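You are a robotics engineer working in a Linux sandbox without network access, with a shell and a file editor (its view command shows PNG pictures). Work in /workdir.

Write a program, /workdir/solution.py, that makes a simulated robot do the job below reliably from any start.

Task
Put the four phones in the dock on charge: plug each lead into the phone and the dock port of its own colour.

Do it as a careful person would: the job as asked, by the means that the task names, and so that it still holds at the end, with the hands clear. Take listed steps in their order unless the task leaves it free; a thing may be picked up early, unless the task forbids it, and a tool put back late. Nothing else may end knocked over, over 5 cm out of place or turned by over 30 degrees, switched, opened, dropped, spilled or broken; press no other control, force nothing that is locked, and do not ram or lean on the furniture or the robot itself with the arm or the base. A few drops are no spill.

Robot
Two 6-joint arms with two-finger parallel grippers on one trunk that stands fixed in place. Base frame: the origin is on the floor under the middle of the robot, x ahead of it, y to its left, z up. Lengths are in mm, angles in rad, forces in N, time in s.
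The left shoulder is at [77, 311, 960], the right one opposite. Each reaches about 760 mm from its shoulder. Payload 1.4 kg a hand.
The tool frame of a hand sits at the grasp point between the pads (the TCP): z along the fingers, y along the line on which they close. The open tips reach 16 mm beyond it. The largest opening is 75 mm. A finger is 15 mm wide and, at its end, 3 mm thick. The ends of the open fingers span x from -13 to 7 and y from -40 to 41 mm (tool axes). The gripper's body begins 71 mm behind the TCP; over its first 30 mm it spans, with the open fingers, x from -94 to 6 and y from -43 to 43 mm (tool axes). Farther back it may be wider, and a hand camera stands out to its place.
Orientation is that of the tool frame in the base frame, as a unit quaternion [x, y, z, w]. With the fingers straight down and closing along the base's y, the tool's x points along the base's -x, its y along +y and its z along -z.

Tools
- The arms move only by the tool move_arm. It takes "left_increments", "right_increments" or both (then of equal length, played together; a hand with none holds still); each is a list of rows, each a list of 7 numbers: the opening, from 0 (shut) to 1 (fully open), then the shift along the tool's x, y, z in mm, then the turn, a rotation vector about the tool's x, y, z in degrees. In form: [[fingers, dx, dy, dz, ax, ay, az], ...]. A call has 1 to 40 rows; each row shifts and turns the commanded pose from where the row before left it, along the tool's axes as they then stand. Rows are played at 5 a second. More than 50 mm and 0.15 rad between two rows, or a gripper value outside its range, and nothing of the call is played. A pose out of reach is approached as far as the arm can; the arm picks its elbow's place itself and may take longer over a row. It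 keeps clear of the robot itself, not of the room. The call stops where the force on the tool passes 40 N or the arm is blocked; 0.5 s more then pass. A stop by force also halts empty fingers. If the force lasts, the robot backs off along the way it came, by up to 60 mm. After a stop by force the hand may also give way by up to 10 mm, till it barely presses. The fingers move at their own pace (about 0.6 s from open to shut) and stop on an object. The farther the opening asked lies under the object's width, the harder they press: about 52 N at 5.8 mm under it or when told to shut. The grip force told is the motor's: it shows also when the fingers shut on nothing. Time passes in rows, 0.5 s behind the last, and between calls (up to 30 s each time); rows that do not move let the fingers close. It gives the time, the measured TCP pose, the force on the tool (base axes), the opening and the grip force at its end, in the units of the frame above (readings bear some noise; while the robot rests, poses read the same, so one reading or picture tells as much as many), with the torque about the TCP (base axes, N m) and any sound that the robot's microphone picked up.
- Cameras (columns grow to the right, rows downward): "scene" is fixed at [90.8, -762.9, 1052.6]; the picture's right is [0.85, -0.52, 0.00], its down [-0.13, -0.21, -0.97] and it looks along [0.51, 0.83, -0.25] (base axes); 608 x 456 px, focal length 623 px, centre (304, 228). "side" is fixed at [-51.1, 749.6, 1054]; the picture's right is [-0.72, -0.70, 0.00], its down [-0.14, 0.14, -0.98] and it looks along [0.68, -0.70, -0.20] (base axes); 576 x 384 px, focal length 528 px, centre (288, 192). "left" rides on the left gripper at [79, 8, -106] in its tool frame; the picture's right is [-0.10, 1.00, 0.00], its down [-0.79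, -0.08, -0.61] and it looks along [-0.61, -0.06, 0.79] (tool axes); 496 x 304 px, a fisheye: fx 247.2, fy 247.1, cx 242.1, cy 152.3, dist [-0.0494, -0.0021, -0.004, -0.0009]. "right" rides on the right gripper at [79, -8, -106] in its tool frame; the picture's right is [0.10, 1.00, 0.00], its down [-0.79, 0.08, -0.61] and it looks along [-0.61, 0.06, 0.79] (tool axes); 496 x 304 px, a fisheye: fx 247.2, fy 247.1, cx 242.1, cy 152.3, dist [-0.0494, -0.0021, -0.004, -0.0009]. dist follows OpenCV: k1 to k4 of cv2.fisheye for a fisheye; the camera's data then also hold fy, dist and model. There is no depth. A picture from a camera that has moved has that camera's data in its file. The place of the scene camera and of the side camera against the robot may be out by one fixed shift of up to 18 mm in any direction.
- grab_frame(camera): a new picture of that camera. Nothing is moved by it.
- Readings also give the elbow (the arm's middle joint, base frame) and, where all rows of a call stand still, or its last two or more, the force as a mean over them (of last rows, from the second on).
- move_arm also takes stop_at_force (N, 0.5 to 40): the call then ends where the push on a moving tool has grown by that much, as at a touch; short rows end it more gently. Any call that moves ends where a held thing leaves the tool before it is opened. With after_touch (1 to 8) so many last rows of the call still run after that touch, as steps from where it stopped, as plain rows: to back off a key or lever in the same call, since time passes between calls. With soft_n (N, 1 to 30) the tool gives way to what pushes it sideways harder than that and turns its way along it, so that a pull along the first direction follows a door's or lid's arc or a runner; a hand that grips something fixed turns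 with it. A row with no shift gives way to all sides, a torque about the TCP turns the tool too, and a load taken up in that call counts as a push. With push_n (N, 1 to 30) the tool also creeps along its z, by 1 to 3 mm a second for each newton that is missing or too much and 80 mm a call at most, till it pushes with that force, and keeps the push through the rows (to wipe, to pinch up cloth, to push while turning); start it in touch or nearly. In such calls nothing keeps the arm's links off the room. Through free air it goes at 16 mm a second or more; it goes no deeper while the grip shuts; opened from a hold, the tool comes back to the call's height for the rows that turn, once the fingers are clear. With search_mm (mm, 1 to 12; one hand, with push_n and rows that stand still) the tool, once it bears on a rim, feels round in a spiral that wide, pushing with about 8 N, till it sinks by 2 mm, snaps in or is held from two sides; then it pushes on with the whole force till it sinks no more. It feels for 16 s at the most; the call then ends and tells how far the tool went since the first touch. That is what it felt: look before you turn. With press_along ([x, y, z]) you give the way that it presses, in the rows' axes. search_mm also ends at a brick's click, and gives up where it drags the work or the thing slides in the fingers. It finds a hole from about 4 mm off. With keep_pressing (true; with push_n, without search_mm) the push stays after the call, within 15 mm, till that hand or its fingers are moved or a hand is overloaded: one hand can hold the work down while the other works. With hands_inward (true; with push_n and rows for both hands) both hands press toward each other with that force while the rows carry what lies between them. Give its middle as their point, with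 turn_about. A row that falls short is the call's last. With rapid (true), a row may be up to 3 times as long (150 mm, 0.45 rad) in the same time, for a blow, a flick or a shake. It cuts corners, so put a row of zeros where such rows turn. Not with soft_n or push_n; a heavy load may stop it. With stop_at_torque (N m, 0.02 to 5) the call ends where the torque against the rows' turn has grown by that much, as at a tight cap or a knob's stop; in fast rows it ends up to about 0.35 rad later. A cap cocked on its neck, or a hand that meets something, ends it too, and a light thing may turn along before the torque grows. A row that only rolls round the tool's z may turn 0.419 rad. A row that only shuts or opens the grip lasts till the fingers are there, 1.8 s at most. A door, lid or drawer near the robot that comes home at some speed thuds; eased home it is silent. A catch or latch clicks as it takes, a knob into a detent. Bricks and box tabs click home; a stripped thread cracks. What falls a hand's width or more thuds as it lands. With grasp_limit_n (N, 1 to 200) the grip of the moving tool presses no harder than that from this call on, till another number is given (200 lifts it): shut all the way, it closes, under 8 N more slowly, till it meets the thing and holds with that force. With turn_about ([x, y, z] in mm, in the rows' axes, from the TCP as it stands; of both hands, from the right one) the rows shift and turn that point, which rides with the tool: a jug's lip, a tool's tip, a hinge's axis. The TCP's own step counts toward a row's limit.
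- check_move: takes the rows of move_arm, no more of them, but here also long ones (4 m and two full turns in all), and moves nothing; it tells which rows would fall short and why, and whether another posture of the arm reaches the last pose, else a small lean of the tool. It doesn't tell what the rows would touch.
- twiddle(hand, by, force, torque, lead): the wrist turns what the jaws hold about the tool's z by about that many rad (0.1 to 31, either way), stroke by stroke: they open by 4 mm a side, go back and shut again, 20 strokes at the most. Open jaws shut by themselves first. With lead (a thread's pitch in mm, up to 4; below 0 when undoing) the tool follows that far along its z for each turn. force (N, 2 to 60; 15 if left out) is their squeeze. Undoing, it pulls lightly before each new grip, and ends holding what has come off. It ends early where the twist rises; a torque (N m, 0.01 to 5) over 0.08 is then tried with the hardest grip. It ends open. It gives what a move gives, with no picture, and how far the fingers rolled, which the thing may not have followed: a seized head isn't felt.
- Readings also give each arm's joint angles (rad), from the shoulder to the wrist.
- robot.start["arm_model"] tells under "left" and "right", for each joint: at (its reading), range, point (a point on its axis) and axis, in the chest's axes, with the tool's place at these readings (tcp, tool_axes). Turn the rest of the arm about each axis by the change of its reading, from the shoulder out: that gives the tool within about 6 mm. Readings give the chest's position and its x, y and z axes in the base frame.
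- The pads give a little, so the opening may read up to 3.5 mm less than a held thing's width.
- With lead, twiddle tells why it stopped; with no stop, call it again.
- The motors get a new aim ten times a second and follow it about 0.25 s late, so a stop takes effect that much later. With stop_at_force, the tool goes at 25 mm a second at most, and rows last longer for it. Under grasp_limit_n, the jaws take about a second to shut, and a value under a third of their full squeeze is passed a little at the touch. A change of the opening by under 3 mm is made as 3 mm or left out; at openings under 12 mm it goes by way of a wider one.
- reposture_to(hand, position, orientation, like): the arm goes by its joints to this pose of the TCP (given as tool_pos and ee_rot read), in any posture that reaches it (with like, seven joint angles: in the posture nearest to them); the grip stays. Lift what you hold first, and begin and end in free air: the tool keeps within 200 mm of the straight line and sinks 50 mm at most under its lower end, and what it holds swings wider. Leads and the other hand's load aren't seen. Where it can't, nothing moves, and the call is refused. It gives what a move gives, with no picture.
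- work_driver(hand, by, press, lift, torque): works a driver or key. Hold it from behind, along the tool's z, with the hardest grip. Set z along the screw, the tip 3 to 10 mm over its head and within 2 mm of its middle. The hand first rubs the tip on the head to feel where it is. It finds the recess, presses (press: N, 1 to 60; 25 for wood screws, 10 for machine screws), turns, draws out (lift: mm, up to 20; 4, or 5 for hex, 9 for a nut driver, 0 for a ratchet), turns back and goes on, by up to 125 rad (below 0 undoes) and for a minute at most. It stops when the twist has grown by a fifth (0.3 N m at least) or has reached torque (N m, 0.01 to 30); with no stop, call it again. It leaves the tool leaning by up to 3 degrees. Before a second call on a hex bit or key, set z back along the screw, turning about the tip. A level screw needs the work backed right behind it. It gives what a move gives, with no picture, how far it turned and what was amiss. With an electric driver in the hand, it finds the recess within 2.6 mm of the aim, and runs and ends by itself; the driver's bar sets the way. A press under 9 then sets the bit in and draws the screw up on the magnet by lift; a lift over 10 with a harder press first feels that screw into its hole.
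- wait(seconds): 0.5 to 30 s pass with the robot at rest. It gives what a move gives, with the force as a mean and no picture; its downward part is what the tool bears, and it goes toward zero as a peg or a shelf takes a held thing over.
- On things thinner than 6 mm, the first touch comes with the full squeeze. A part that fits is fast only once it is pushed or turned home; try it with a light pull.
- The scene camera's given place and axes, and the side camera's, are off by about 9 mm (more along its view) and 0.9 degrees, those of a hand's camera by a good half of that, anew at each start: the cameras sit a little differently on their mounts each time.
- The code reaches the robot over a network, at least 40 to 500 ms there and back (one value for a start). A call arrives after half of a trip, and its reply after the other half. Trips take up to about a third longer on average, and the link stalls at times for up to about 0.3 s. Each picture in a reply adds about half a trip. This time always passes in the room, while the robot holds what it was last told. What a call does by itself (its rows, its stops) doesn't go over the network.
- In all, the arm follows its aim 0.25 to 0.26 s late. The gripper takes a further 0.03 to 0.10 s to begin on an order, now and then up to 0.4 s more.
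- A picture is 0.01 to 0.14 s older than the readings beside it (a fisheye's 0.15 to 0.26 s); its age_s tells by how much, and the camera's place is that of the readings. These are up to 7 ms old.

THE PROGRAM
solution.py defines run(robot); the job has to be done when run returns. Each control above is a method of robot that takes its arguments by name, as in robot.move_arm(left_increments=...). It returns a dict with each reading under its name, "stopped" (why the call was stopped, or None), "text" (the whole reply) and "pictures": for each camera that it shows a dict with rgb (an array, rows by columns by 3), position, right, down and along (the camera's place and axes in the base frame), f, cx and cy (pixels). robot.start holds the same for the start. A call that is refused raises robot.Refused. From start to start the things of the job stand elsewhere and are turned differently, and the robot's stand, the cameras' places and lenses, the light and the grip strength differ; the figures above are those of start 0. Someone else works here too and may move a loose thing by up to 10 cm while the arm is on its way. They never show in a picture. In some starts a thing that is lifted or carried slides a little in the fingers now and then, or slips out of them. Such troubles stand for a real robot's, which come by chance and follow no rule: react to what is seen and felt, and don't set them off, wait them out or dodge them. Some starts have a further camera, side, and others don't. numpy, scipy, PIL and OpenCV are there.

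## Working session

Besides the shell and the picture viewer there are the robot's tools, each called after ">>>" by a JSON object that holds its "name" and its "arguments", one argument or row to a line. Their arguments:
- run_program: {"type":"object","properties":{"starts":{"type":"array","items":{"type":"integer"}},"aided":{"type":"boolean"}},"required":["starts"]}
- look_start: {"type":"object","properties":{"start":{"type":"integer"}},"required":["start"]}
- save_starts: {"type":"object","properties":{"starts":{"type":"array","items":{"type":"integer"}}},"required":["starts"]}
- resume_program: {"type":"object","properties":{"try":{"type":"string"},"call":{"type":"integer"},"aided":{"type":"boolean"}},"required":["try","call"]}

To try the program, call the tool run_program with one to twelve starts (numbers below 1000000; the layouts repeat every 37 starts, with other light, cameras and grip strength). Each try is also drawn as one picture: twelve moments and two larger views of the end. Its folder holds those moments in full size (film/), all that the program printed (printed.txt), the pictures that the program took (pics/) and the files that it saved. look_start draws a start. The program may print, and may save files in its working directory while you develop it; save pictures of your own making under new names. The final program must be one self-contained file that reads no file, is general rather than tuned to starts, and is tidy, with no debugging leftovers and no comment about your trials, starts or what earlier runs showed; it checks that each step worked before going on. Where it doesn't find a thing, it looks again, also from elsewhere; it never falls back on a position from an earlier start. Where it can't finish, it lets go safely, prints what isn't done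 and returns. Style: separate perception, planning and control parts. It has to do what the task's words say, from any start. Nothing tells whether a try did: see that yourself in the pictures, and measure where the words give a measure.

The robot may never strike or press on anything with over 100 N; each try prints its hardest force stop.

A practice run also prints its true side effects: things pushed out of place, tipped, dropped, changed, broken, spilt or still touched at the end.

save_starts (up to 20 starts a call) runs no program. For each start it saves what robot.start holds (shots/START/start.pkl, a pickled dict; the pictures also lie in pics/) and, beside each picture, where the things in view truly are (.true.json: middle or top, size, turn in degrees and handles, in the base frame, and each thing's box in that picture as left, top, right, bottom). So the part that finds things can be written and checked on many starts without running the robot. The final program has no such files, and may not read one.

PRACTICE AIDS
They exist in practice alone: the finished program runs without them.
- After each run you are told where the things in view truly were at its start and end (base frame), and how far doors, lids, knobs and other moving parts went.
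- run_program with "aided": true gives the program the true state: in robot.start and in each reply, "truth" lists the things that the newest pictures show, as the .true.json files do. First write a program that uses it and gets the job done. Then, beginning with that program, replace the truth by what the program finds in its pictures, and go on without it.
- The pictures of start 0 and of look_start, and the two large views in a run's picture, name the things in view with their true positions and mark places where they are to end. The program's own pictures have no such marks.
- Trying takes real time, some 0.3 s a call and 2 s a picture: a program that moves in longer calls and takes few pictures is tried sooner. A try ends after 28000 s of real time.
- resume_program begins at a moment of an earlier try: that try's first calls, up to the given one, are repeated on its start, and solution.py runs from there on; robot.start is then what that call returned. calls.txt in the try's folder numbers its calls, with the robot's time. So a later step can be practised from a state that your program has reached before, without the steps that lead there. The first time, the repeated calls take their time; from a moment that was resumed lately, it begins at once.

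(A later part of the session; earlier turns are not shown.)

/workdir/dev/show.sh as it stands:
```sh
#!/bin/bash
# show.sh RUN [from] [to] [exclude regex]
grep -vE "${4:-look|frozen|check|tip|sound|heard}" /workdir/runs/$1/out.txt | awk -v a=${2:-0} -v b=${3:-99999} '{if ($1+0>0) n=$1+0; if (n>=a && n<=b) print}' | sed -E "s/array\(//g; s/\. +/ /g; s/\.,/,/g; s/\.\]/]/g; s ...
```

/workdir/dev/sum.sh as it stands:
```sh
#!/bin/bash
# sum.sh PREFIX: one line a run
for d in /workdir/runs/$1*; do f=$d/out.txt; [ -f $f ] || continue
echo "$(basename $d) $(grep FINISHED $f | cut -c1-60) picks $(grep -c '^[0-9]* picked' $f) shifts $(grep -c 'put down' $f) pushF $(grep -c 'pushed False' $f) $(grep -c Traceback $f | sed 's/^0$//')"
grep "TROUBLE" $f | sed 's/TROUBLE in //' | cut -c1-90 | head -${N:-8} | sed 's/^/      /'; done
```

>>> {"name": "run_program", "arguments": {
  "starts": [325,326,327,328,329,330,331,332,333,334,335,336],
  "aided": true
}}

```text
start 325: the program ran to its end; ended at 1069 s after 727 calls; force stops 0; side effects: none; picture: runs/087_start325/film.png
truly, at the start (base frame, mm): yellow lead middle [379.0, 390.0, 722.0]; wide yellow plug middle [466.0, 406.0, 724.0], turned -94.0 degrees; slim yellow plug middle [463.0, 364.0, 724.0], turned -94.0 degrees; purple lead middle [432.0, 286.0, 722.0]; wide purple plug middle [516.0, 313.0, 724.0], turned -86.0 degrees; slim purple plug middle [519.0, 271.0, 724.0], turned -86.0 degrees; green lead middle [351.0, -195.0, 722.0]; wide green plug middle [436.0, -171.0, 724.0], turned -88.0 degrees; slim green plug middle [438.0, -213.0, 724.0], turned -88.0 degrees; orange lead middle [309.0, -321.0, 722.0]; wide orange plug middle [389.0, -286.0, 724.0], turned -80.0 degrees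; slim orange plug middle [397.0, -327.0, 724.0], turned -80.0 degrees; orange phone middle [410.0, -70.0, 771.0], turned -93.0 degrees; green phone middle [414.0, 11.0, 771.0], turned -93.0 degrees; yellow phone middle [422.0, 175.0, 771.0], turned -93.0 degrees; purple phone middle [418.0, 93.0, 771.0], turned -93.0 degrees
truly, at the end (base frame, mm): yellow lead middle [292.0, 202.0, 739.0]; wide yellow plug middle [376.0, 222.0, 742.0], turned -94.0 degrees; slim yellow plug middle [373.0, 180.0, 771.0], turned -94.0 degrees; purple lead middle [286.0, 121.0, 737.0]; wide purple plug middle [369.0, 140.0, 742.0], turned -95.0 degrees; slim purple plug middle [367.0, 99.0, 771.0], turned -94.0 degrees; green lead middle [280.0, -1.0, 741.0]; wide green plug middle [357.0, -24.0, 742.0], turned -95.0 degrees; slim green plug middle [360.0, 16.0, 771.0], turned -94.0 degrees; orange lead middle [274.0, -80.0, 741.0]; wide orange plug middle [351.0, -105.0, 742.0], turned -94.0 degrees; slim orange plug middle [354.0, -64.0, 771.0], turned -94.0 degrees; curing lamp key middle [595.0, 340.0, 784.0], slid to -0.0 (shut 0.0, open 2.0); ultraviolet curing lamp middle [595.0, 380.0, 752.0], turned -90.0 degrees; yellow phone middle [455.0, 174.0, 771.0], turned -94.0 degrees; green circuit board middle [575.0, 230.0, 721.0], turned 85.0 degrees
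truly, parts that move: curing lamp key slides from 0 (shut) to 2 (open) mm: -0 at the start, -0 to -0 on the way, -0 at the end

start 326: the program ran to its end; ended at 1163 s after 658 calls; force stops 0; side effects: none; picture: runs/087_start326/film.png
truly, at the start (base frame, mm): yellow lead middle [442.0, 445.0, 722.0]; wide yellow plug middle [529.0, 436.0, 724.0], turned -110.0 degrees; slim yellow plug middle [515.0, 396.0, 724.0], turned -110.0 degrees; purple lead middle [403.0, 329.0, 722.0]; wide purple plug middle [489.0, 344.0, 724.0], turned -94.0 degrees; slim purple plug middle [487.0, 302.0, 724.0], turned -94.0 degrees; green lead middle [391.0, -181.0, 722.0]; wide green plug middle [475.0, -154.0, 724.0], turned -86.0 degrees; slim green plug middle [478.0, -196.0, 724.0], turned -86.0 degrees; orange lead middle [341.0, -285.0, 722.0]; wide orange plug middle [427.0, -265.0, 724.0], turned -91.0 degrees; slim orange plug middle [426.0, -307.0, 724.0], turned -91.0 degrees; yellow phone middle [470.0, 191.0, 771.0], turned -87.0 degrees; purple phone middle [475.0, 109.0, 771.0], turned -87.0 degrees; orange phone middle [483.0, -55.0, 771.0], turned -87.0 degrees; green phone middle [479.0, 27.0, 771.0], turned -87.0 degrees
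truly, at the end (base frame, mm): yellow lead middle [308.0, 197.0, 734.0]; wide yellow plug middle [387.0, 228.0, 742.0], turned -87.0 degrees; slim yellow plug middle [389.0, 187.0, 771.0], turned -87.0 degrees; purple lead middle [313.0, 116.0, 734.0]; wide purple plug middle [391.0, 146.0, 742.0], turned -87.0 degrees; slim purple plug middle [393.0, 106.0, 771.0], turned -87.0 degrees; green lead middle [323.0, -8.0, 738.0]; wide green plug middle [400.0, -18.0, 742.0], turned -87.0 degrees; slim green plug middle [398.0, 21.0, 771.0], turned -87.0 degrees; orange lead middle [325.0, -85.0, 741.0]; wide orange plug middle [404.0, -100.0, 742.0], turned -87.0 degrees; slim orange plug middle [402.0, -61.0, 771.0], turned -87.0 degrees; yellow phone middle [471.0, 191.0, 771.0], turned -87.0 degrees; orange phone middle [484.0, -56.0, 771.0], turned -87.0 degrees; curing lamp key middle [645.0, 340.0, 784.0], slid to -0.0 (shut 0.0, open 2.0); microfibre cloth middle [646.0, -277.0, 723.0], its own corners [[715.0, -344.0, 723.0], [711.0, -214.0, 725.0], [581.0, -213.0, 723.0], [585.0, -342.0, 723.0]], 100% lying open
truly, parts that move: curing lamp key slides from 0 (shut) to 2 (open) mm: -0 at the start, -0 to -0 on the way, -0 at the end

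start 327: the program ran to its end; ended at 1067 s after 680 calls; force stops 0; side effects: none; picture: runs/087_start327/film.png
truly, at the start (base frame, mm): yellow lead middle [530.0, 440.0, 722.0]; wide yellow plug middle [594.0, 498.0, 724.0], turned -64.0 degrees; slim yellow plug middle [617.0, 462.0, 724.0], turned -61.0 degrees; purple lead middle [510.0, 407.0, 724.0]; wide purple plug middle [599.0, 414.0, 725.0], turned -99.0 degrees; slim purple plug middle [591.0, 372.0, 724.0], turned -99.0 degrees; green lead middle [471.0, -125.0, 722.0]; wide green plug middle [558.0, -112.0, 724.0], turned -95.0 degrees; slim green plug middle [555.0, -154.0, 724.0], turned -95.0 degrees; orange lead middle [502.0, -206.0, 722.0]; wide orange plug middle [590.0, -210.0, 724.0], turned -107.0 degrees; slim orange plug middle [579.0, -250.0, 724.0], turned -107.0 degrees; yellow phone middle [551.0, 242.0, 771.0], turned -88.0 degrees; purple phone middle [554.0, 160.0, 771.0], turned -88.0 degrees; green phone middle [556.0, 78.0, 771.0], turned -88.0 degrees; charging dock middle [558.0, 119.0, 748.0], turned -88.0 degrees
truly, at the end (base frame, mm): yellow lead middle [388.0, 253.0, 738.0]; wide yellow plug middle [469.0, 281.0, 742.0], turned -88.0 degrees; slim yellow plug middle [470.0, 240.0, 771.0], turned -88.0 degrees; purple lead middle [390.0, 171.0, 738.0]; wide purple plug middle [471.0, 199.0, 742.0], turned -88.0 degrees; slim purple plug middle [472.0, 158.0, 771.0], turned -88.0 degrees; green lead middle [397.0, 45.0, 742.0]; wide green plug middle [476.0, 35.0, 742.0], turned -89.0 degrees; slim green plug middle [475.0, 76.0, 771.0], turned -88.0 degrees; orange lead middle [399.0, -35.0, 743.0]; wide orange plug middle [478.0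, -47.0, 742.0], turned -89.0 degrees; slim orange plug middle [477.0, -6.0, 771.0], turned -88.0 degrees; yellow phone middle [552.0, 242.0, 771.0], turned -88.0 degrees; curing lamp key middle [695.0, 390.0, 784.0], slid to -0.0 (shut 0.0, open 2.0); ultraviolet curing lamp middle [695.0, 430.0, 752.0], turned -90.0 degrees; microfibre cloth middle [696.0, -227.0, 723.0], its own corners [[765.0, -294.0, 723.0], [761.0, -164.0, 725.0], [631.0, -163.0, 723.0], [635.0, -292.0, 723.0]], 100% lying open
truly, parts that move: curing lamp key slides from 0 (shut) to 2 (open) mm: -0 at the start, -0 to -0 on the way, -0 at the end
Setback: the plug would not go in.

start 328: the program ran to its end; ended at 1080 s after 638 calls; force stops 0; side effects: none; picture: runs/087_start328/film.png
truly, at the start (base frame, mm): yellow lead middle [510.0, 428.0, 722.0]; wide yellow plug middle [596.0, 408.0, 724.0], turned -117.0 degrees; slim yellow plug middle [578.0, 371.0, 724.0], turned -117.0 degrees; purple lead middle [507.0, 309.0, 722.0]; wide purple plug middle [593.0, 329.0, 724.0], turned -91.0 degrees; slim purple plug middle [593.0, 287.0, 724.0], turned -91.0 degrees; green lead middle [440.0, -205.0, 722.0]; wide green plug middle [526.0, -183.0, 724.0], turned -89.0 degrees; slim green plug middle [526.0, -225.0, 724.0], turned -89.0 degrees; orange lead middle [491.0, -275.0, 722.0]; wide orange plug middle [578.0, -260.0, 724.0], turned -94.0 degrees; slim orange plug middle [575.0, -302.0, 724.0], turned -94.0 degrees; yellow phone middle [505.0, 192.0, 771.0], turned -84.0 degrees
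truly, at the end (base frame, mm): yellow lead middle [343.0, 191.0, 733.0]; wide yellow plug middle [419.0, 225.0, 742.0], turned -84.0 degrees; slim yellow plug middle [424.0, 184.0, 771.0], turned -84.0 degrees; purple lead middle [350.0, 110.0, 734.0]; wide purple plug middle [427.0, 143.0, 742.0], turned -84.0 degrees; slim purple plug middle [430.0, 103.0, 771.0], turned -84.0 degrees; green lead middle [366.0, -21.0, 742.0]; wide green plug middle [444.0, -20.0, 742.0], turned -85.0 degrees; slim green plug middle [440.0, 20.0, 771.0], turned -84.0 degrees; orange lead middle [372.0, -91.0, 741.0]; wide orange plug middle [452.0, -102.0, 742.0], turned -85.0 degrees; slim orange plug middle [448.0, -62.0, 771.0], turned -84.0 degrees; yellow phone middle [505.0, 192.0, 771.0], turned -84.0 degrees; orange phone middle [530.0, -53.0, 771.0], turned -84.0 degrees; microfibre cloth middle [696.0, -277.0, 723.0], its own corners [[765.0, -344.0, 723.0], [761.0, -214.0, 725.0], [631.0, -212.0, 723.0], [635.0, -342.0, 723.0]], 100% lying open; curing lamp key middle [695.0, 340.0, 784.0], slid to -0.0 (shut 0.0, open 2.0)
truly, parts that move: curing lamp key slides from 0 (shut) to 2 (open) mm: -0 at the start, -0 to -0 on the way, -0 at the end

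start 329: the program ran to its end; ended at 967 s after 725 calls; force stops 0; side effects: none; picture: runs/087_start329/film.png
truly, at the start (base frame, mm): yellow lead middle [552.0, 363.0, 722.0]; wide yellow plug middle [640.0, 365.0, 724.0], turned -102.0 degrees; slim yellow plug middle [631.0, 324.0, 724.0], turned -102.0 degrees; purple lead middle [489.0, 247.0, 722.0]; wide purple plug middle [572.0, 276.0, 724.0], turned -85.0 degrees; slim purple plug middle [576.0, 234.0, 724.0], turned -85.0 degrees; green lead middle [633.0, -230.0, 722.0]; wide green plug middle [717.0, -203.0, 724.0], turned -86.0 degrees; slim green plug middle [720.0, -245.0, 724.0], turned -86.0 degrees; orange lead middle [475.0, -300.0, 722.0]; wide orange plug middle [562.0, -312.0, 724.0], turned -112.0 degrees; slim orange plug middle [547.0, -351.0, 724.0], turned -112.0 degrees; orange phone middle [576.0, -115.0, 771.0], turned -88.0 degrees; green phone middle [574.0, -33.0, 771.0], turned -88.0 degrees; charging dock middle [576.0, 8.0, 748.0], turned -88.0 degrees; purple phone middle [571.0, 49.0, 771.0], turned -88.0 degrees
truly, at the end (base frame, mm): yellow lead middle [407.0, 141.0, 734.0]; wide yellow plug middle [486.0, 170.0, 742.0], turned -88.0 degrees; slim yellow plug middle [487.0, 130.0, 771.0], turned -88.0 degrees; purple lead middle [407.0, 62.0, 734.0]; wide purple plug middle [489.0, 88.0, 742.0], turned -88.0 degrees; slim purple plug middle [485.0, 48.0, 771.0], turned -89.0 degrees; green lead middle [431.0, -95.0, 745.0]; wide green plug middle [493.0, -75.0, 742.0], turned -90.0 degrees; slim green plug middle [493.0, -36.0, 771.0], turned -88.0 degrees; orange lead middle [418.0, -143.0, 741.0]; wide orange plug middle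 [496.0, -158.0, 742.0], turned -89.0 degrees; slim orange plug middle [495.0, -117.0, 771.0], turned -88.0 degrees; yellow phone middle [569.0, 132.0, 771.0], turned -88.0 degrees; orange phone middle [577.0, -115.0, 771.0], turned -88.0 degrees; curing lamp key middle [745.0, 290.0, 784.0], slid to -0.0 (shut 0.0, open 2.0); ultraviolet curing lamp middle [745.0, 330.0, 752.0], turned -90.0 degrees
truly, parts that move: curing lamp key slides from 0 (shut) to 2 (open) mm: -0 at the start, -0 to -0 on the way, -0 at the end

start 330: the program ran to its end; ended at 1019 s after 645 calls; force stops 0; side effects: none; picture: runs/087_start330/film.png
truly, at the start (base frame, mm): yellow lead middle [542.0, 348.0, 722.0]; wide yellow plug middle [617.0, 395.0, 724.0], turned -72.0 degrees; slim yellow plug middle [630.0, 355.0, 724.0], turned -72.0 degrees; purple lead middle [468.0, 263.0, 722.0]; wide purple plug middle [554.0, 282.0, 724.0], turned -91.0 degrees; slim purple plug middle [553.0, 240.0, 724.0], turned -91.0 degrees; green lead middle [542.0, -240.0, 722.0]; wide green plug middle [629.0, -228.0, 724.0], turned -96.0 degrees; slim green plug middle [625.0, -270.0, 724.0], turned -96.0 degrees; orange lead middle [503.0, -335.0, 722.0]; wide orange plug middle [589.0, -355.0, 724.0], turned -117.0 degrees; slim orange plug middle [571.0, -392.0, 724.0], turned -117.0 degrees; orange phone middle [569.0, -115.0, 771.0], turned -99.0 degrees; green phone middle [581.0, -34.0, 771.0], turned -99.0 degrees; charging dock middle [590.0, 6.0, 748.0], turned -99.0 degrees; purple phone middle [593.0, 47.0, 771.0], turned -99.0 degrees
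truly, at the end (base frame, mm): yellow lead middle [446.0, 166.0, 739.0]; wide yellow plug middle [531.0, 181.0, 742.0], turned -99.0 degrees; slim yellow plug middle [525.0, 141.0, 771.0], turned -99.0 degrees; purple lead middle [434.0, 85.0, 737.0]; wide purple plug middle [519.0, 100.0, 742.0], turned -99.0 degrees; slim purple plug middle [512.0, 60.0, 771.0], turned -99.0 degrees; green lead middle [419.0, -45.0, 742.0]; wide green plug middle [494.0, -62.0, 742.0], turned -101.0 degrees; slim green plug middle [500.0, -22.0, 771.0], turned -98.0 degrees; orange lead middle [408.0, -112.0, 739.0]; wide orange plug middle [482.0, -144.0, 742.0], turned -99.0 degrees; slim orange plug middle [488.0, -103.0, 771.0], turned -99.0 degrees; yellow phone middle [606.0, 128.0, 771.0], turned -99.0 degrees; curing lamp key middle [745.0, 290.0, 784.0], slid to -0.0 (shut 0.0, open 2.0); purple phone middle [594.0, 47.0, 771.0], turned -99.0 degrees; ultraviolet curing lamp middle [745.0, 330.0, 752.0], turned -90.0 degrees
truly, parts that move: curing lamp key slides from 0 (shut) to 2 (open) mm: -0 at the start, -0 to -0 on the way, -0 at the end

start 331: the program ran to its end; ended at 1097 s after 689 calls; force stops 0; side effects: none; picture: runs/087_start331/film.png
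truly, at the start (base frame, mm): yellow lead middle [400.0, 427.0, 722.0]; wide yellow plug middle [469.0, 483.0, 724.0], turned -65.0 degrees; slim yellow plug middle [487.0, 445.0, 724.0], turned -65.0 degrees; purple lead middle [383.0, 357.0, 722.0]; wide purple plug middle [469.0, 379.0, 724.0], turned -89.0 degrees; slim purple plug middle [469.0, 337.0, 724.0], turned -89.0 degrees; green lead middle [413.0, -140.0, 722.0]; wide green plug middle [496.0, -109.0, 724.0], turned -83.0 degrees; slim green plug middle [501.0, -150.0, 724.0], turned -83.0 degrees; orange lead middle [359.0, -198.0, 722.0]; wide orange plug middle [447.0, -196.0, 724.0], turned -103.0 degrees; slim orange plug middle [438.0, -237.0, 724.0], turned -103.0 degrees; yellow phone middle [464.0, 229.0, 771.0], turned -93.0 degrees; purple phone middle [459.0, 147.0, 771.0], turned -93.0 degrees; green phone middle [455.0, 65.0, 771.0], turned -93.0 degrees; charging dock middle [460.0, 106.0, 748.0], turned -93.0 degrees
truly, at the end (base frame, mm): yellow lead middle [302.0, 253.0, 737.0]; wide yellow plug middle [384.0, 275.0, 742.0], turned -93.0 degrees; slim yellow plug middle [382.0, 234.0, 771.0], turned -93.0 degrees; purple lead middle [299.0, 175.0, 732.0]; wide purple plug middle [380.0, 193.0, 742.0], turned -94.0 degrees; slim purple plug middle [378.0, 152.0, 771.0], turned -93.0 degrees; green lead middle [295.0, 50.0, 736.0]; wide green plug middle [371.0, 29.0, 742.0], turned -94.0 degrees; slim green plug middle [373.0, 70.0, 771.0], turned -93.0 degrees; orange lead middle [290.0, -30.0, 738.0]; wide orange plug middle [366.0, -53.0, 742.0], turned -93.0 degrees; slim orange plug middle [369.0, -13.0, 771.0], turned -93.0 degrees; yellow phone middle [464.0, 229.0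, 771.0], turned -93.0 degrees; curing lamp key middle [645.0, 390.0, 784.0], slid to -0.0 (shut 0.0, open 2.0); ultraviolet curing lamp middle [645.0, 430.0, 752.0], turned -90.0 degrees; purple phone middle [460.0, 148.0, 771.0], turned -93.0 degrees
truly, parts that move: curing lamp key slides from 0 (shut) to 2 (open) mm: -0 at the start, -0 to -0 on the way, -0 at the end

start 332: the program ran to its end; ended at 938 s after 667 calls; force stops 0; side effects: none; picture: runs/087_start332/film.png
truly, at the start (base frame, mm): yellow lead middle [399.0, 353.0, 722.0]; wide yellow plug middle [464.0, 413.0, 724.0], turned -61.0 degrees; slim yellow plug middle [484.0, 376.0, 724.0], turned -61.0 degrees; purple lead middle [478.0, 300.0, 722.0]; wide purple plug middle [560.0, 332.0, 724.0], turned -83.0 degrees; slim purple plug middle [566.0, 290.0, 724.0], turned -83.0 degrees; green lead middle [534.0, -156.0, 722.0]; wide green plug middle [622.0, -150.0, 724.0], turned -99.0 degrees; slim green plug middle [616.0, -191.0, 724.0], turned -99.0 degrees; orange lead middle [469.0, -165.0, 723.0]; wide orange plug middle [556.0, -152.0, 725.0], turned -95.0 degrees; slim orange plug middle [552.0, -194.0, 724.0], turned -95.0 degrees; yellow phone middle [467.0, 198.0, 771.0], turned -89.0 degrees; purple phone middle [468.0, 116.0, 771.0], turned -89.0 degrees; green phone middle [469.0, 34.0, 771.0], turned -89.0 degrees; charging dock middle [472.0, 76.0, 748.0], turned -89.0 degrees
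truly, at the end (base frame, mm): yellow lead middle [305.0, 210.0, 735.0]; wide yellow plug middle [384.0, 238.0, 742.0], turned -89.0 degrees; slim yellow plug middle [385.0, 197.0, 771.0], turned -89.0 degrees; purple lead middle [307.0, 130.0, 731.0]; wide purple plug middle [385.0, 157.0, 742.0], turned -90.0 degrees; slim purple plug middle [386.0, 116.0, 771.0], turned -89.0 degrees; green lead middle [313.0, -8.0, 742.0]; wide green plug middle [388.0, -8.0, 742.0], turned -89.0 degrees; slim green plug middle [387.0, 32.0, 771.0], turned -89.0 degrees; orange lead middle [312.0, -74.0, 738.0]; wide orange plug middle [389.0, -90.0, 742.0], turned -90.0 degrees; slim orange plug middle [389.0, -49.0, 771.0], turned -89.0 degrees; yellow phone middle [467.0, 199.0, 771.0], turned -89.0 degrees; curing lamp key middle [645.0, 340.0, 784.0], slid to -0.0 (shut 0.0, open 2.0); ultraviolet curing lamp middle [645.0, 380.0, 752.0], turned -90.0 degrees; microfibre cloth middle [646.0, -277.0, 723.0], its own corners [[715.0, -344.0, 723.0], [711.0, -214.0, 725.0], [581.0, -213.0, 723.0], [585.0, -342.0, 723.0]], 100% lying open
truly, parts that move: curing lamp key slides from 0 (shut) to 2 (open) mm: -0 at the start, -0 to -0 on the way, -0 at the end; new phone battery pull tab turns from -9 (shut) to 180 (open) degrees: -9 at the start, -9 to -9 on the way, -9 at the end

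start 333: the program ran to its end; ended at 1001 s after 611 calls; force stops 0; side effects: none; picture: runs/087_start333/film.png
truly, at the start (base frame, mm): yellow lead middle [561.0, 348.0, 722.0]; wide yellow plug middle [623.0, 411.0, 724.0], turned -58.0 degrees; slim yellow plug middle [645.0, 376.0, 724.0], turned -58.0 degrees; purple lead middle [439.0, 256.0, 722.0]; wide purple plug middle [526.0, 267.0, 724.0], turned -96.0 degrees; slim purple plug middle [522.0, 226.0, 724.0], turned -96.0 degrees; green lead middle [677.0, -238.0, 722.0]; wide green plug middle [758.0, -202.0, 724.0], turned -80.0 degrees; slim green plug middle [765.0, -243.0, 724.0], turned -80.0 degrees; orange lead middle [518.0, -383.0, 722.0]; wide orange plug middle [590.0, -331.0, 724.0], turned -68.0 degrees; slim orange plug middle [606.0, -370.0, 724.0], turned -68.0 degrees
truly, at the end (base frame, mm): yellow lead middle [412.0, 148.0, 735.0]; wide yellow plug middle [493.0, 170.0, 742.0], turned -94.0 degrees; slim yellow plug middle [491.0, 130.0, 771.0], turned -94.0 degrees; purple lead middle [407.0, 67.0, 734.0]; wide purple plug middle [488.0, 88.0, 742.0], turned -94.0 degrees; slim purple plug middle [485.0, 48.0, 771.0], turned -94.0 degrees; green lead middle [403.0, -58.0, 736.0]; wide green plug middle [478.0, -76.0, 742.0], turned -94.0 degrees; slim green plug middle [480.0, -36.0, 771.0], turned -93.0 degrees; orange lead middle [397.0, -134.0, 737.0]; wide orange plug middle [473.0, -158.0, 742.0], turned -94.0 degrees; slim orange plug middle [475.0, -118.0, 771.0], turned -94.0 degrees; yellow phone middle [573.0, 124.0, 771.0], turned -94.0 degrees; curing lamp key middle [745.0, 290.0, 784.0], slid to -0.0 (shut 0.0, open 2.0);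 ultraviolet curing lamp middle [745.0, 330.0, 752.0], turned -90.0 degrees; orange phone middle [558.0, -123.0, 771.0], turned -94.0 degrees
truly, parts that move: curing lamp key slides from 0 (shut) to 2 (open) mm: -0 at the start, -0 to -0 on the way, -0 at the end; new phone battery pull tab turns from -9 (shut) to 180 (open) degrees: -9 at the start, -9 to -9 on the way, -9 at the end

start 334: the program ran to its end; ended at 1290 s after 779 calls; force stops 0; side effects: none; picture: runs/087_start334/film.png
truly, at the start (base frame, mm): yellow lead middle [418.0, 467.0, 722.0]; wide yellow plug middle [506.0, 459.0, 724.0], turned -109.0 degrees; slim yellow plug middle [493.0, 419.0, 724.0], turned -109.0 degrees; purple lead middle [523.0, 345.0, 722.0]; wide purple plug middle [611.0, 342.0, 724.0], turned -106.0 degrees; slim purple plug middle [600.0, 302.0, 724.0], turned -106.0 degrees; green lead middle [495.0, -142.0, 722.0]; wide green plug middle [582.0, -158.0, 724.0], turned -114.0 degrees; slim green plug middle [565.0, -196.0, 724.0], turned -114.0 degrees; orange lead middle [439.0, -253.0, 722.0]; wide orange plug middle [520.0, -287.0, 724.0], turned -127.0 degrees; slim orange plug middle [495.0, -321.0, 724.0], turned -127.0 degrees; orange phone middle [547.0, -49.0, 771.0], turned -87.0 degrees; green phone middle [543.0, 33.0, 771.0], turned -87.0 degrees; charging dock middle [545.0, 74.0, 749.0], turned -87.0 degrees; purple phone middle [539.0, 115.0, 771.0], turned -87.0 degrees
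truly, at the end (base frame, mm): yellow lead middle [371.0, 238.0, 736.0]; wide yellow plug middle [451.0, 268.0, 742.0], turned -88.0 degrees; slim yellow plug middle [453.0, 226.0, 771.0], turned -88.0 degrees; purple lead middle [374.0, 157.0, 735.0]; wide purple plug middle [454.0, 186.0, 742.0], turned -88.0 degrees; slim purple plug middle [455.0, 146.0, 771.0], turned -88.0 degrees; green lead middle [380.0, 35.0, 741.0]; wide green plug middle [459.0, 22.0, 742.0], turned -88.0 degrees; slim green plug middle [457.0, 61.0, 771.0], turned -87.0 degrees; orange lead middle [383.0, -46.0, 742.0]; wide orange plug middle [462.0, -60.0, 742.0], turned -88.0 degrees; slim orange plug middle [461.0, -20.0, 771.0], turned -88.0 degrees; yellow phone middle [535.0, 229.0, 771.0], turned -88.0 degrees; ultraviolet curing lamp middle [695.0, 380.0, 752.0], turned -90.0 degrees; curing lamp key middle [695.0, 340.0, 784.0], slid to -0.0 (shut 0.0, open 2.0); microfibre cloth middle [696.0, -277.0, 723.0], its own corners [[765.0, -344.0, 723.0], [761.0, -214.0, 725.0], [631.0, -212.0, 723.0], [635.0, -342.0, 723.0]], 100% lying open
truly, parts that move: curing lamp key slides from 0 (shut) to 2 (open) mm: -0 at the start, -0 to -0 on the way, -0 at the end

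start 335: the program ran to its end; ended at 1064 s after 642 calls; force stops 0; side effects: none; picture: runs/087_start335/film.png
truly, at the start (base frame, mm): yellow lead middle [398.0, 293.0, 722.0]; wide yellow plug middle [489.0, 299.0, 725.0], turned -99.0 degrees; slim yellow plug middle [476.0, 253.0, 724.0], turned -103.0 degrees; purple lead middle [513.0, 277.0, 722.0]; wide purple plug middle [598.0, 259.0, 724.0], turned -115.0 degrees; slim purple plug middle [582.0, 221.0, 724.0], turned -116.0 degrees; green lead middle [400.0, -300.0, 722.0]; wide green plug middle [486.0, -284.0, 724.0], turned -93.0 degrees; slim green plug middle [484.0, -326.0, 724.0], turned -93.0 degrees; orange lead middle [514.0, -338.0, 722.0]; wide orange plug middle [595.0, -315.0, 724.0], turned -127.0 degrees; slim orange plug middle [570.0, -348.0, 724.0], turned -127.0 degrees; green phone middle [517.0, -71.0, 771.0], turned -84.0 degrees; orange phone middle [525.0, -152.0, 771.0], turned -84.0 degrees; purple phone middle [509.0, 11.0, 771.0], turned -84.0 degrees; charging dock middle [516.0, -29.0, 748.0], turned -84.0 degrees
truly, at the end (base frame, mm): yellow lead middle [337.0, 91.0, 738.0]; wide yellow plug middle [415.0, 126.0, 742.0], turned -84.0 degrees; slim yellow plug middle [420.0, 85.0, 771.0], turned -84.0 degrees; purple lead middle [346.0, 12.0, 734.0]; wide purple plug middle [424.0, 44.0, 742.0], turned -84.0 degrees; slim purple plug middle [427.0, 4.0, 771.0], turned -84.0 degrees; green lead middle [362.0, -119.0, 741.0]; wide green plug middle [440.0, -120.0, 742.0], turned -85.0 degrees; slim green plug middle [436.0, -80.0, 771.0], turned -84.0 degrees; orange lead middle [371.0, -199.0, 742.0]; wide orange plug middle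 [448.0, -201.0, 742.0], turned -85.0 degrees; slim orange plug middle [444.0, -160.0, 770.0], turned -84.0 degrees; orange phone middle [526.0, -152.0, 771.0], turned -84.0 degrees; microfibre cloth middle [696.0, -377.0, 723.0], its own corners [[765.0, -444.0, 723.0], [761.0, -314.0, 725.0], [631.0, -313.0, 723.0], [635.0, -442.0, 723.0]], 100% lying open; yellow phone middle [502.0, 93.0, 771.0], turned -84.0 degrees; green phone middle [518.0, -71.0, 771.0], turned -84.0 degrees
truly, parts that move: curing lamp key slides from 0 (shut) to 2 (open) mm: -0 at the start, -0 to -0 on the way, -0 at the end

start 336: the program ran to its end; ended at 1023 s after 765 calls; force stops 0; side effects: none; picture: runs/087_start336/film.png
truly, at the start (base frame, mm): yellow lead middle [345.0, 436.0, 722.0]; wide yellow plug middle [424.0, 474.0, 724.0], turned -78.0 degrees; slim yellow plug middle [433.0, 433.0, 724.0], turned -78.0 degrees; purple lead middle [410.0, 351.0, 722.0]; wide purple plug middle [494.0, 377.0, 724.0], turned -86.0 degrees; slim purple plug middle [497.0, 336.0, 724.0], turned -86.0 degrees; green lead middle [414.0, -127.0, 722.0]; wide green plug middle [497.0, -98.0, 724.0], turned -85.0 degrees; slim green plug middle [502.0, -140.0, 724.0], turned -85.0 degrees; orange lead middle [282.0, -249.0, 722.0]; wide orange plug middle [346.0, -189.0, 724.0], turned -61.0 degrees; slim orange plug middle [367.0, -226.0, 724.0], turned -61.0 degrees; yellow phone middle [447.0, 245.0, 771.0], turned -93.0 degrees; orange phone middle [435.0, -1.0, 771.0], turned -93.0 degrees; purple phone middle [443.0, 163.0, 771.0], turned -93.0 degrees; green phone middle [439.0, 81.0, 771.0], turned -93.0 degrees
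truly, at the end (base frame, mm): yellow lead middle [284.0, 268.0, 738.0]; wide yellow plug middle [367.0, 290.0, 742.0], turned -93.0 degrees; slim yellow plug middle [365.0, 249.0, 771.0], turned -93.0 degrees; purple lead middle [281.0, 186.0, 737.0]; wide purple plug middle [363.0, 208.0, 742.0], turned -93.0 degrees; slim purple plug middle [362.0, 167.0, 771.0], turned -93.0 degrees; green lead middle [280.0, 50.0, 744.0]; wide green plug middle [356.0, 44.0, 742.0], turned -93.0 degrees; slim green plug middle [358.0, 84.0, 771.0], turned -92.0 degrees; orange lead middle [275.0, -17.0, 741.0]; wide orange plug middle [352.0, -38.0, 742.0], turned -93.0 degrees; slim orange plug middle [354.0, 2.0, 771.0], turned -93.0 degrees; curing lamp key middle [595.0, 390.0, 784.0], slid to -0.0 (shut 0.0, open 2.0); yellow phone middle [448.0, 245.0, 771.0], turned -93.0 degrees; ultraviolet curing lamp middle [595.0, 430.0, 752.0], turned -90.0 degrees; green circuit board middle [575.0, 280.0, 721.0], turned 85.0 degrees
truly, parts that move: curing lamp key slides from 0 (shut) to 2 (open) mm: -0 at the start, -0 to -0 on the way, -0 at the end
Setback: the plug is not between the fingers.
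Setback: the plug is not between the fingers.
```

```bash
cd /workdir; bash dev/sum.sh 087; for d in runs/087_*; do echo -n "$d snaps $(grep -c 'heard: snap' $d/out.txt) pops $(grep -c 'heard.*pop' $d/out.txt) thud $(grep -c 'thud' $d/out.txt); "; echo; done
```

```text
087_start325 FINISHED 8 calls 727 clock 1068.5 picks 8 shifts 0 pushF 0 
087_start326 FINISHED 8 calls 658 clock 1163.0 picks 9 shifts 1 pushF 1 
087_start327 FINISHED 8 calls 680 clock 1067.1 picks 9 shifts 1 pushF 0 
      439 insert the plug would not go in
087_start328 FINISHED 8 calls 638 clock 1079.6 picks 9 shifts 2 pushF 0 
087_start329 FINISHED 8 calls 725 clock 967.4 picks 9 shifts 2 pushF 1 
087_start330 FINISHED 8 calls 645 clock 1018.7 picks 8 shifts 1 pushF 0 
087_start331 FINISHED 8 calls 689 clock 1096.7 picks 10 shifts 2 pushF 0 
087_start332 FINISHED 8 calls 667 clock 937.9 picks 8 shifts 2 pushF 0 
087_start333 FINISHED 8 calls 611 clock 1000.8 picks 8 shifts 1 pushF 0 
087_start334 FINISHED 8 calls 779 clock 1290.2 picks 8 shifts 2 pushF 0 
087_start335 FINISHED 8 calls 642 clock 1064.3 picks 9 shifts 2 pushF 0 
087_start336 FINISHED 8 calls 765 clock 1022.6 picks 12 shifts 4 pushF 0 
      119 pick_up the plug is not between the fingers
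      143 pick_up the plug is not between the fingers
runs/087_start325 snaps 8 pops 0 thud 0; 
runs/087_start326 snaps 8 pops 0 thud 0; 
runs/087_start327 snaps 8 pops 0 thud 0; 
runs/087_start328 snaps 8 pops 0 thud 0; 
runs/087_start329 snaps 8 pops 0 thud 0; 
runs/087_start330 snaps 8 pops 0 thud 0; 
runs/087_start331 snaps 8 pops 0 thud 0; 
runs/087_start332 snaps 8 pops 0 thud 0; 
runs/087_start333 snaps 8 pops 0 thud 0; 
runs/087_start334 snaps 8 pops 0 thud 0; 
runs/087_start335 snaps 8 pops 0 thud 0; 
runs/087_start336 snaps 8 pops 0 thud 0; 
```

```bash
cd /workdir; grep -n "seated slim purple" runs/087_start329/out.txt | cut -c1-220; W=200 bash dev/show.sh 087_start329 0 330 "frozen|check|look|tip~" | sed -n 1,70p
```

```text
39:152 seated slim purple -0.3 (1.0, 1.0) {'wide': (array([-29., 223.,   4.]), 52, 90), 'slim': (array([-13.,  42.,  51.]), 0, 90)}
215:700 seated slim purple 5.2 (0.29, 0.83) {'wide': (array([-13.,  83.,  22.]), 0, 91), 'slim': (array([-19.,  43.,  51.]), -1, 91)}
216:703 seated slim purple 5.1 (0.39, 0.89) {'wide': (array([-13.,  83.,  22.]), 0, 91), 'slim': (array([-19.,  43.,  51.]), -1, 91)}
217:706 seated slim purple 2.6 (0.47, 0.94) {'wide': (array([-13.,  83.,  22.]), 0, 91), 'slim': (array([-19.,  43.,  51.]), -1, 91)}
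20 located left [497 16.4 722.6 2.1 0.6 -0.4 0.4 1.6 3.6 -1.2] [6.6 -2.2 4.4]
40 located right [519.4 7.3 707.8 2.1 -0.2 0.6 0.5 -5 -1.6 0.3] [-1.7 -6.1 -0.2]
 45 plugs yellow [(slim, [148, 310, 4, -8], 0.62, 321)]
 48 plugs purple [(wide, [90, 267, 4, 2], 0.79, 290), (slim, [92, 225, 3, 2], 0.72, 298)]
48 under dock [-30.9 1.9]
 53 plugs orange [(slim, [43, -364, 4, -25], 0.9, 274), (wide, [60, -325, 5, -23], 0.92, 274)]
 56 plugs green [(slim, [223, -259, 4, 3], 0.83, 380), (wide, [220, -217, 5, 1], 0.84, 383)]
56 under dock [-28.4 102.2]
66 room 0
== connect 1 t 79
66 takers llllrrrr
 69 plugs purple [(wide, [89, 265, 4, 1], 0.77, 289), (slim, [92, 224, 3, 1], 0.81, 298)]
 69 plan grip slim fussy None
 70 plan shift slim fussy None
 73 plan pull slim fussy None
 74 grip [73 224 0 1 -24 0] 22.0
 76 plugs purple [(slim, [93, 226, 3, 3], 0.64, 173), (wide, [91, 269, 3, 4], 0.86, 174)]
 81 touch [71.6 225.3 0.7 2.6 -24.3 -0.1] aim [72 225.4] [-3.2 0.5 3.9]
83 picked slim w 11.8 [1.4 -1.2 0.5] (0.81, 0.81)
 85 carry [[92, 226, 130], [-14, 221, 317], [-15, 221, 293], [-23, 162, 259], [-32, 97, 205], [-39, 48, 130], [-21, 41, 72], [-21, 41, 33]]
96 hold [65.2 -163.6 45 12.8 -21.1 0.2] [-3.8 -1.2 26.9]
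 97 in hand [-0 -0 0] ([-35, 44, 33], -1, 90)
 124 lined up [-2.2 -1.4 0.4 0 -0.1 -0.1] (263, 0.95) [-1.3 0.5 1.4] ([-23, 40, 51], -1, 90)
 132 tip [1.8 -0.3 0.8 0.2 -0.1 0.3] F [-8.2 1.7 -0.9] ([-19, 41, 51], 0, 90)
 134 tip [3.2 -0.2 1.9 0.1 -0.1 0.5] F [-9.6 -2.4 -1.5] ([-18, 41, 53], -1, 90)
 136 tip [4 0.2 1.2 0.3 0.1 0.3] F [-14.6 -1 -0.6] ([-17, 42, 52], 0, 90)
 138 tip [4.5 0.4 0.5 0.3 0.1 0.2] F [-16.7 -1.9 0.5] ([-16, 42, 51], 0, 90)
 139 heard: snap
 140 pushed True [-3.4 2.5 -0.2] ([-13, 42, 51], 0, 90)
152 seated slim purple -0.3 (1.0, 1.0) {wide: ([-29, 223, 4], 52, 90), slim: ([-13, 42, 51], 0, 90)}
 155 plugs purple [(wide, [-22, 232, 5, 52], 0.98, 278)]
 156 grip [-36 215 0 52 -30 0] 30.0
 158 plugs purple [(wide, [-21, 233, 4, 52], 0.91, 171)]
 163 touch [-35.9 214.8 1.7 51.6 -30.2 0.1] aim [-36.5 214.2] [1.4 -1.3 5 ]
165 picked wide w 14.9 [-0.5 -1 -0.1] (0.94, 0.94)
 167 carry [[-23, 233, 72], [-23, 123, 72], [-23, 123, 22]]
174 hold [43.2 -84.1 42.9 21 -32.9 0.3] [-4.2 -2.7 25.8]
 175 in hand [0.2 0.4 0 ] ([-35, 125, 25], 0, 90)
 180 lined up [-2.2 0.2 0.5 -0 -0.1 0.1] (157, 0.95) [-2.6 1.5 -0.6] ([-24, 83, 22], -1, 89)
 186 tip [-0.3 0.5 -3.3 0.1 0.4 0.5] F [-12.9 3 3.3] ([-22, 83, 19], -1, 89)
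 188 tip [-0.3 0.6 -3.7 0.2 0.2 0.3] F [-11.1 -3.4 1.4] ([-22, 83, 18], 0, 89)
 190 tip [-0.3 0.6 -3.7 0.3 0.4 0.3] F [-12.7 -2.2 0.8] ([-22, 83, 18], 0, 89)
 192 tip [-0.2 0.6 -3.7 0.2 0.7 0.4] F [-20 0.8 1.4] ([-22, 83, 18], 0, 88)
 194 tip [-0.2 0.6 -3.8 0.3 0.4 0.3] F [-21.8 -0.8 2.3] ([-22, 83, 18], 0, 89)
 195 pushed False [0.1 -0.3 2.7] ([-21, 83, 22], 0, 90)
 197 in hand [0.2 0.5 0 ] ([-36, 124, 22], 0, 89)
 220 lined up [-1.3 0.6 0.1 0 0.3 0.1] (153, 0.93) [-1.8 1.9 1 ] ([-23, 83, 21], -1, 89)
 226 tip [2.1 -0.1 1.6 -0.1 -0.6 0.4] F [-9.4 1.9 3.6] ([-19, 82, 22], -1, 90)
 228 tip [4 0.1 1.7 0 -0.1 0.4] F [-14.2 1.1 3.3] ([-17, 83, 22], -1, 90)
 229 heard: snap
 230 pushed True [-1.3 1.3 6.3] ([-13, 83, 22], -1, 90)
242 seated wide purple 0.2 (1.0, 1.0) {wide: ([-13, 83, 22], 0, 90), slim: ([-13, 42, 51], 0, 90)}
== connect 0 t 280
 245 plugs yellow [(slim, [148, 311, 4, -8], 0.71, 323)]
 248 plugs yellow [(slim, [151, 312, 3, -6], 0.58, 293), (wide, [161, 352, 4, -10], 0.68, 309)]
 249 grip [132 314 0 -6 -30 0] 27.0
 251 plugs yellow [(slim, [151, 309, 2, -14], 0.87, 170), (wide, [162, 350, 3, -14], 0.83, 176)]
 258 touch [130.1 313.9 0.1 -14.2 -30.3 -0 ] aim [130.6 313.8] [-7.2 -0.9 7.2]
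260 picked slim w 11.8 [-1.1 -1.1 0.3] (0.71, 0.71)
 262 carry [[147, 310, 130], [14, 298, 315], [14, 298, 291], [-8, 241, 255], [-25, 178, 205], [-38, 130, 130], [-21, 123, 72], [-21, 123, 33]]
273 hold [41.9 -84.6 42.4 20.9 -33.2 -0.3] [-3.4 -2 26.1]
 274 in hand [-0 -0 0] ([-32, 125, 33], -1, 90)
 285 lined up [-2.4 -0.3 0.1 -0.1 -0.1 -0 ] (196, 0.92) [-0.6 -0.1 1.2] ([-22, 123, 50], -1, 90)
 293 tip [0.9 -0.8 0.6 -0.4 -0.2 0.2] F [-7.9 -0.7 4.1] ([-19, 123, 51], -1, 90)
 295 tip [2.7 -0.1 0.6 -0.1 -0.2 0.3] F [-8.6 -2.1 1.8] ([-17, 123, 51], -1, 90)
 297 tip [3.7 0.1 0.7 0.1 -0.2 0.3] F [-17.1 -1.1 2.5] ([-16, 124, 51], -1, 90)
 298 heard: snap
 299 pushed True [-3 0.8 6.9] ([-13, 124, 51], -1, 90)
311 seated slim yellow -0.2 (0.94, 0.94) {wide: ([-8, 295, 4], 43, 90), slim: ([-13, 124, 51], 0, 90)}
 314 plugs yellow [(wide, [0, 304, 4, 44], 0.86, 286)]
```

```bash
cd /workdir; ls; ls dev | head -80; ls runs 2>/dev/null | tail -15
```

```text
bak
dev
pics
runs
shots
solution.py
src
start0
v
__pycache__
build.sh
core.py
core_old.py
crop.py
dbg.py
docks.pkl
e1.py
e2.py
e3.py
e4.py
e5.py
ed.py
ed_tmp.py
edge.py
ends
ev.pkl
ev.py
evshow.py
exp1.py
exp_push.py
fit.py
full.sh
h1.py
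harness.py
hcmp.py
hev.py
hn.py
hopt.py
hset.pkl
hset.py
hset_pics.pkl
hsh.py
hues.pkl
hues.py
kin.py
ks.py
lay.py
lay.sh
lay2.py
lay3.py
lay4.py
log.sh
lr.py
mkset.py
mont.py
off.py
old_core.py
old_perception1.py
p1.py
p2.py
ph.py
pin.py
probe2.py
ps.py
pushstat.py
q1.py
q2.py
r1.py
r2.py
r3.py
r4.py
r5.py
r6.py
r7.py
r8.py
r9.py
rail.py
rail2.py
rail3.py
raw.py
res.sh
res_raw.sh
s.sh
seat.py
set.pkl
sheet.py
shots.py
show.sh
stub_fault.py
084_start323
084_start324
086_start319
087_start325
087_start326
087_start327
087_start328
087_start329
087_start330
087_start331
087_start332
087_start333
087_start334
087_start335
087_start336
```

```bash
cd /workdir; cat dev/show.sh; cat dev/ph.py; cat dev/sum.sh; wc -l src/*
```

```text
#!/bin/bash
# show.sh RUN [from] [to] [exclude regex]
grep -vE "${4:-look|frozen|check|tip|sound|heard}" /workdir/runs/$1/out.txt | awk -v a=${2:-0} -v b=${3:-99999} '{if ($1+0>0) n=$1+0; if (n>=a && n<=b) print}' | sed -E "s/array\(//g; s/\. +/ /g; s/\.,/,/g; s/\.\]/]/g; s/ +/ /g; s/\[ /[/g; s/'//g; s/\]\)/]/g" | cut -c1-${W:-190}
from dbg import *
for c in sys.argv[2:]:
    for f in glob.glob(f'../runs/{sys.argv[1]}/%03d_*t.pkl'%int(c)):
        T=pickle.load(open(f,'rb'))['truth']; D=true_dock(T)
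        print(c,T['charging dock']['centre'],T['charging dock']['yaw'],*[(n[:3],carry(invert(D),t['centre']).round(0).tolist(),round((t['yaw']-T['charging dock']['yaw']+180)%360-180)) for n,t in T.items() if n.endswith(' phone') and n.split()[0] in COLOURS])
#!/bin/bash
# sum.sh PREFIX: one line a run
for d in /workdir/runs/$1*; do f=$d/out.txt; [ -f $f ] || continue
echo "$(basename $d) $(grep FINISHED $f | cut -c1-60) picks $(grep -c '^[0-9]* picked' $f) shifts $(grep -c 'put down' $f) pushF $(grep -c 'pushed False' $f) $(grep -c Traceback $f | sed 's/^0$//')"
grep "TROUBLE" $f | sed 's/TROUBLE in //' | cut -c1-90 | head -${N:-8} | sed 's/^/      /'; done
   155 src/a_head.py
   509 src/b_perception.py
   147 src/c_model.py
   405 src/d_planning.py
   554 src/e_control.py
   346 src/f_job.py
  2116 total
```

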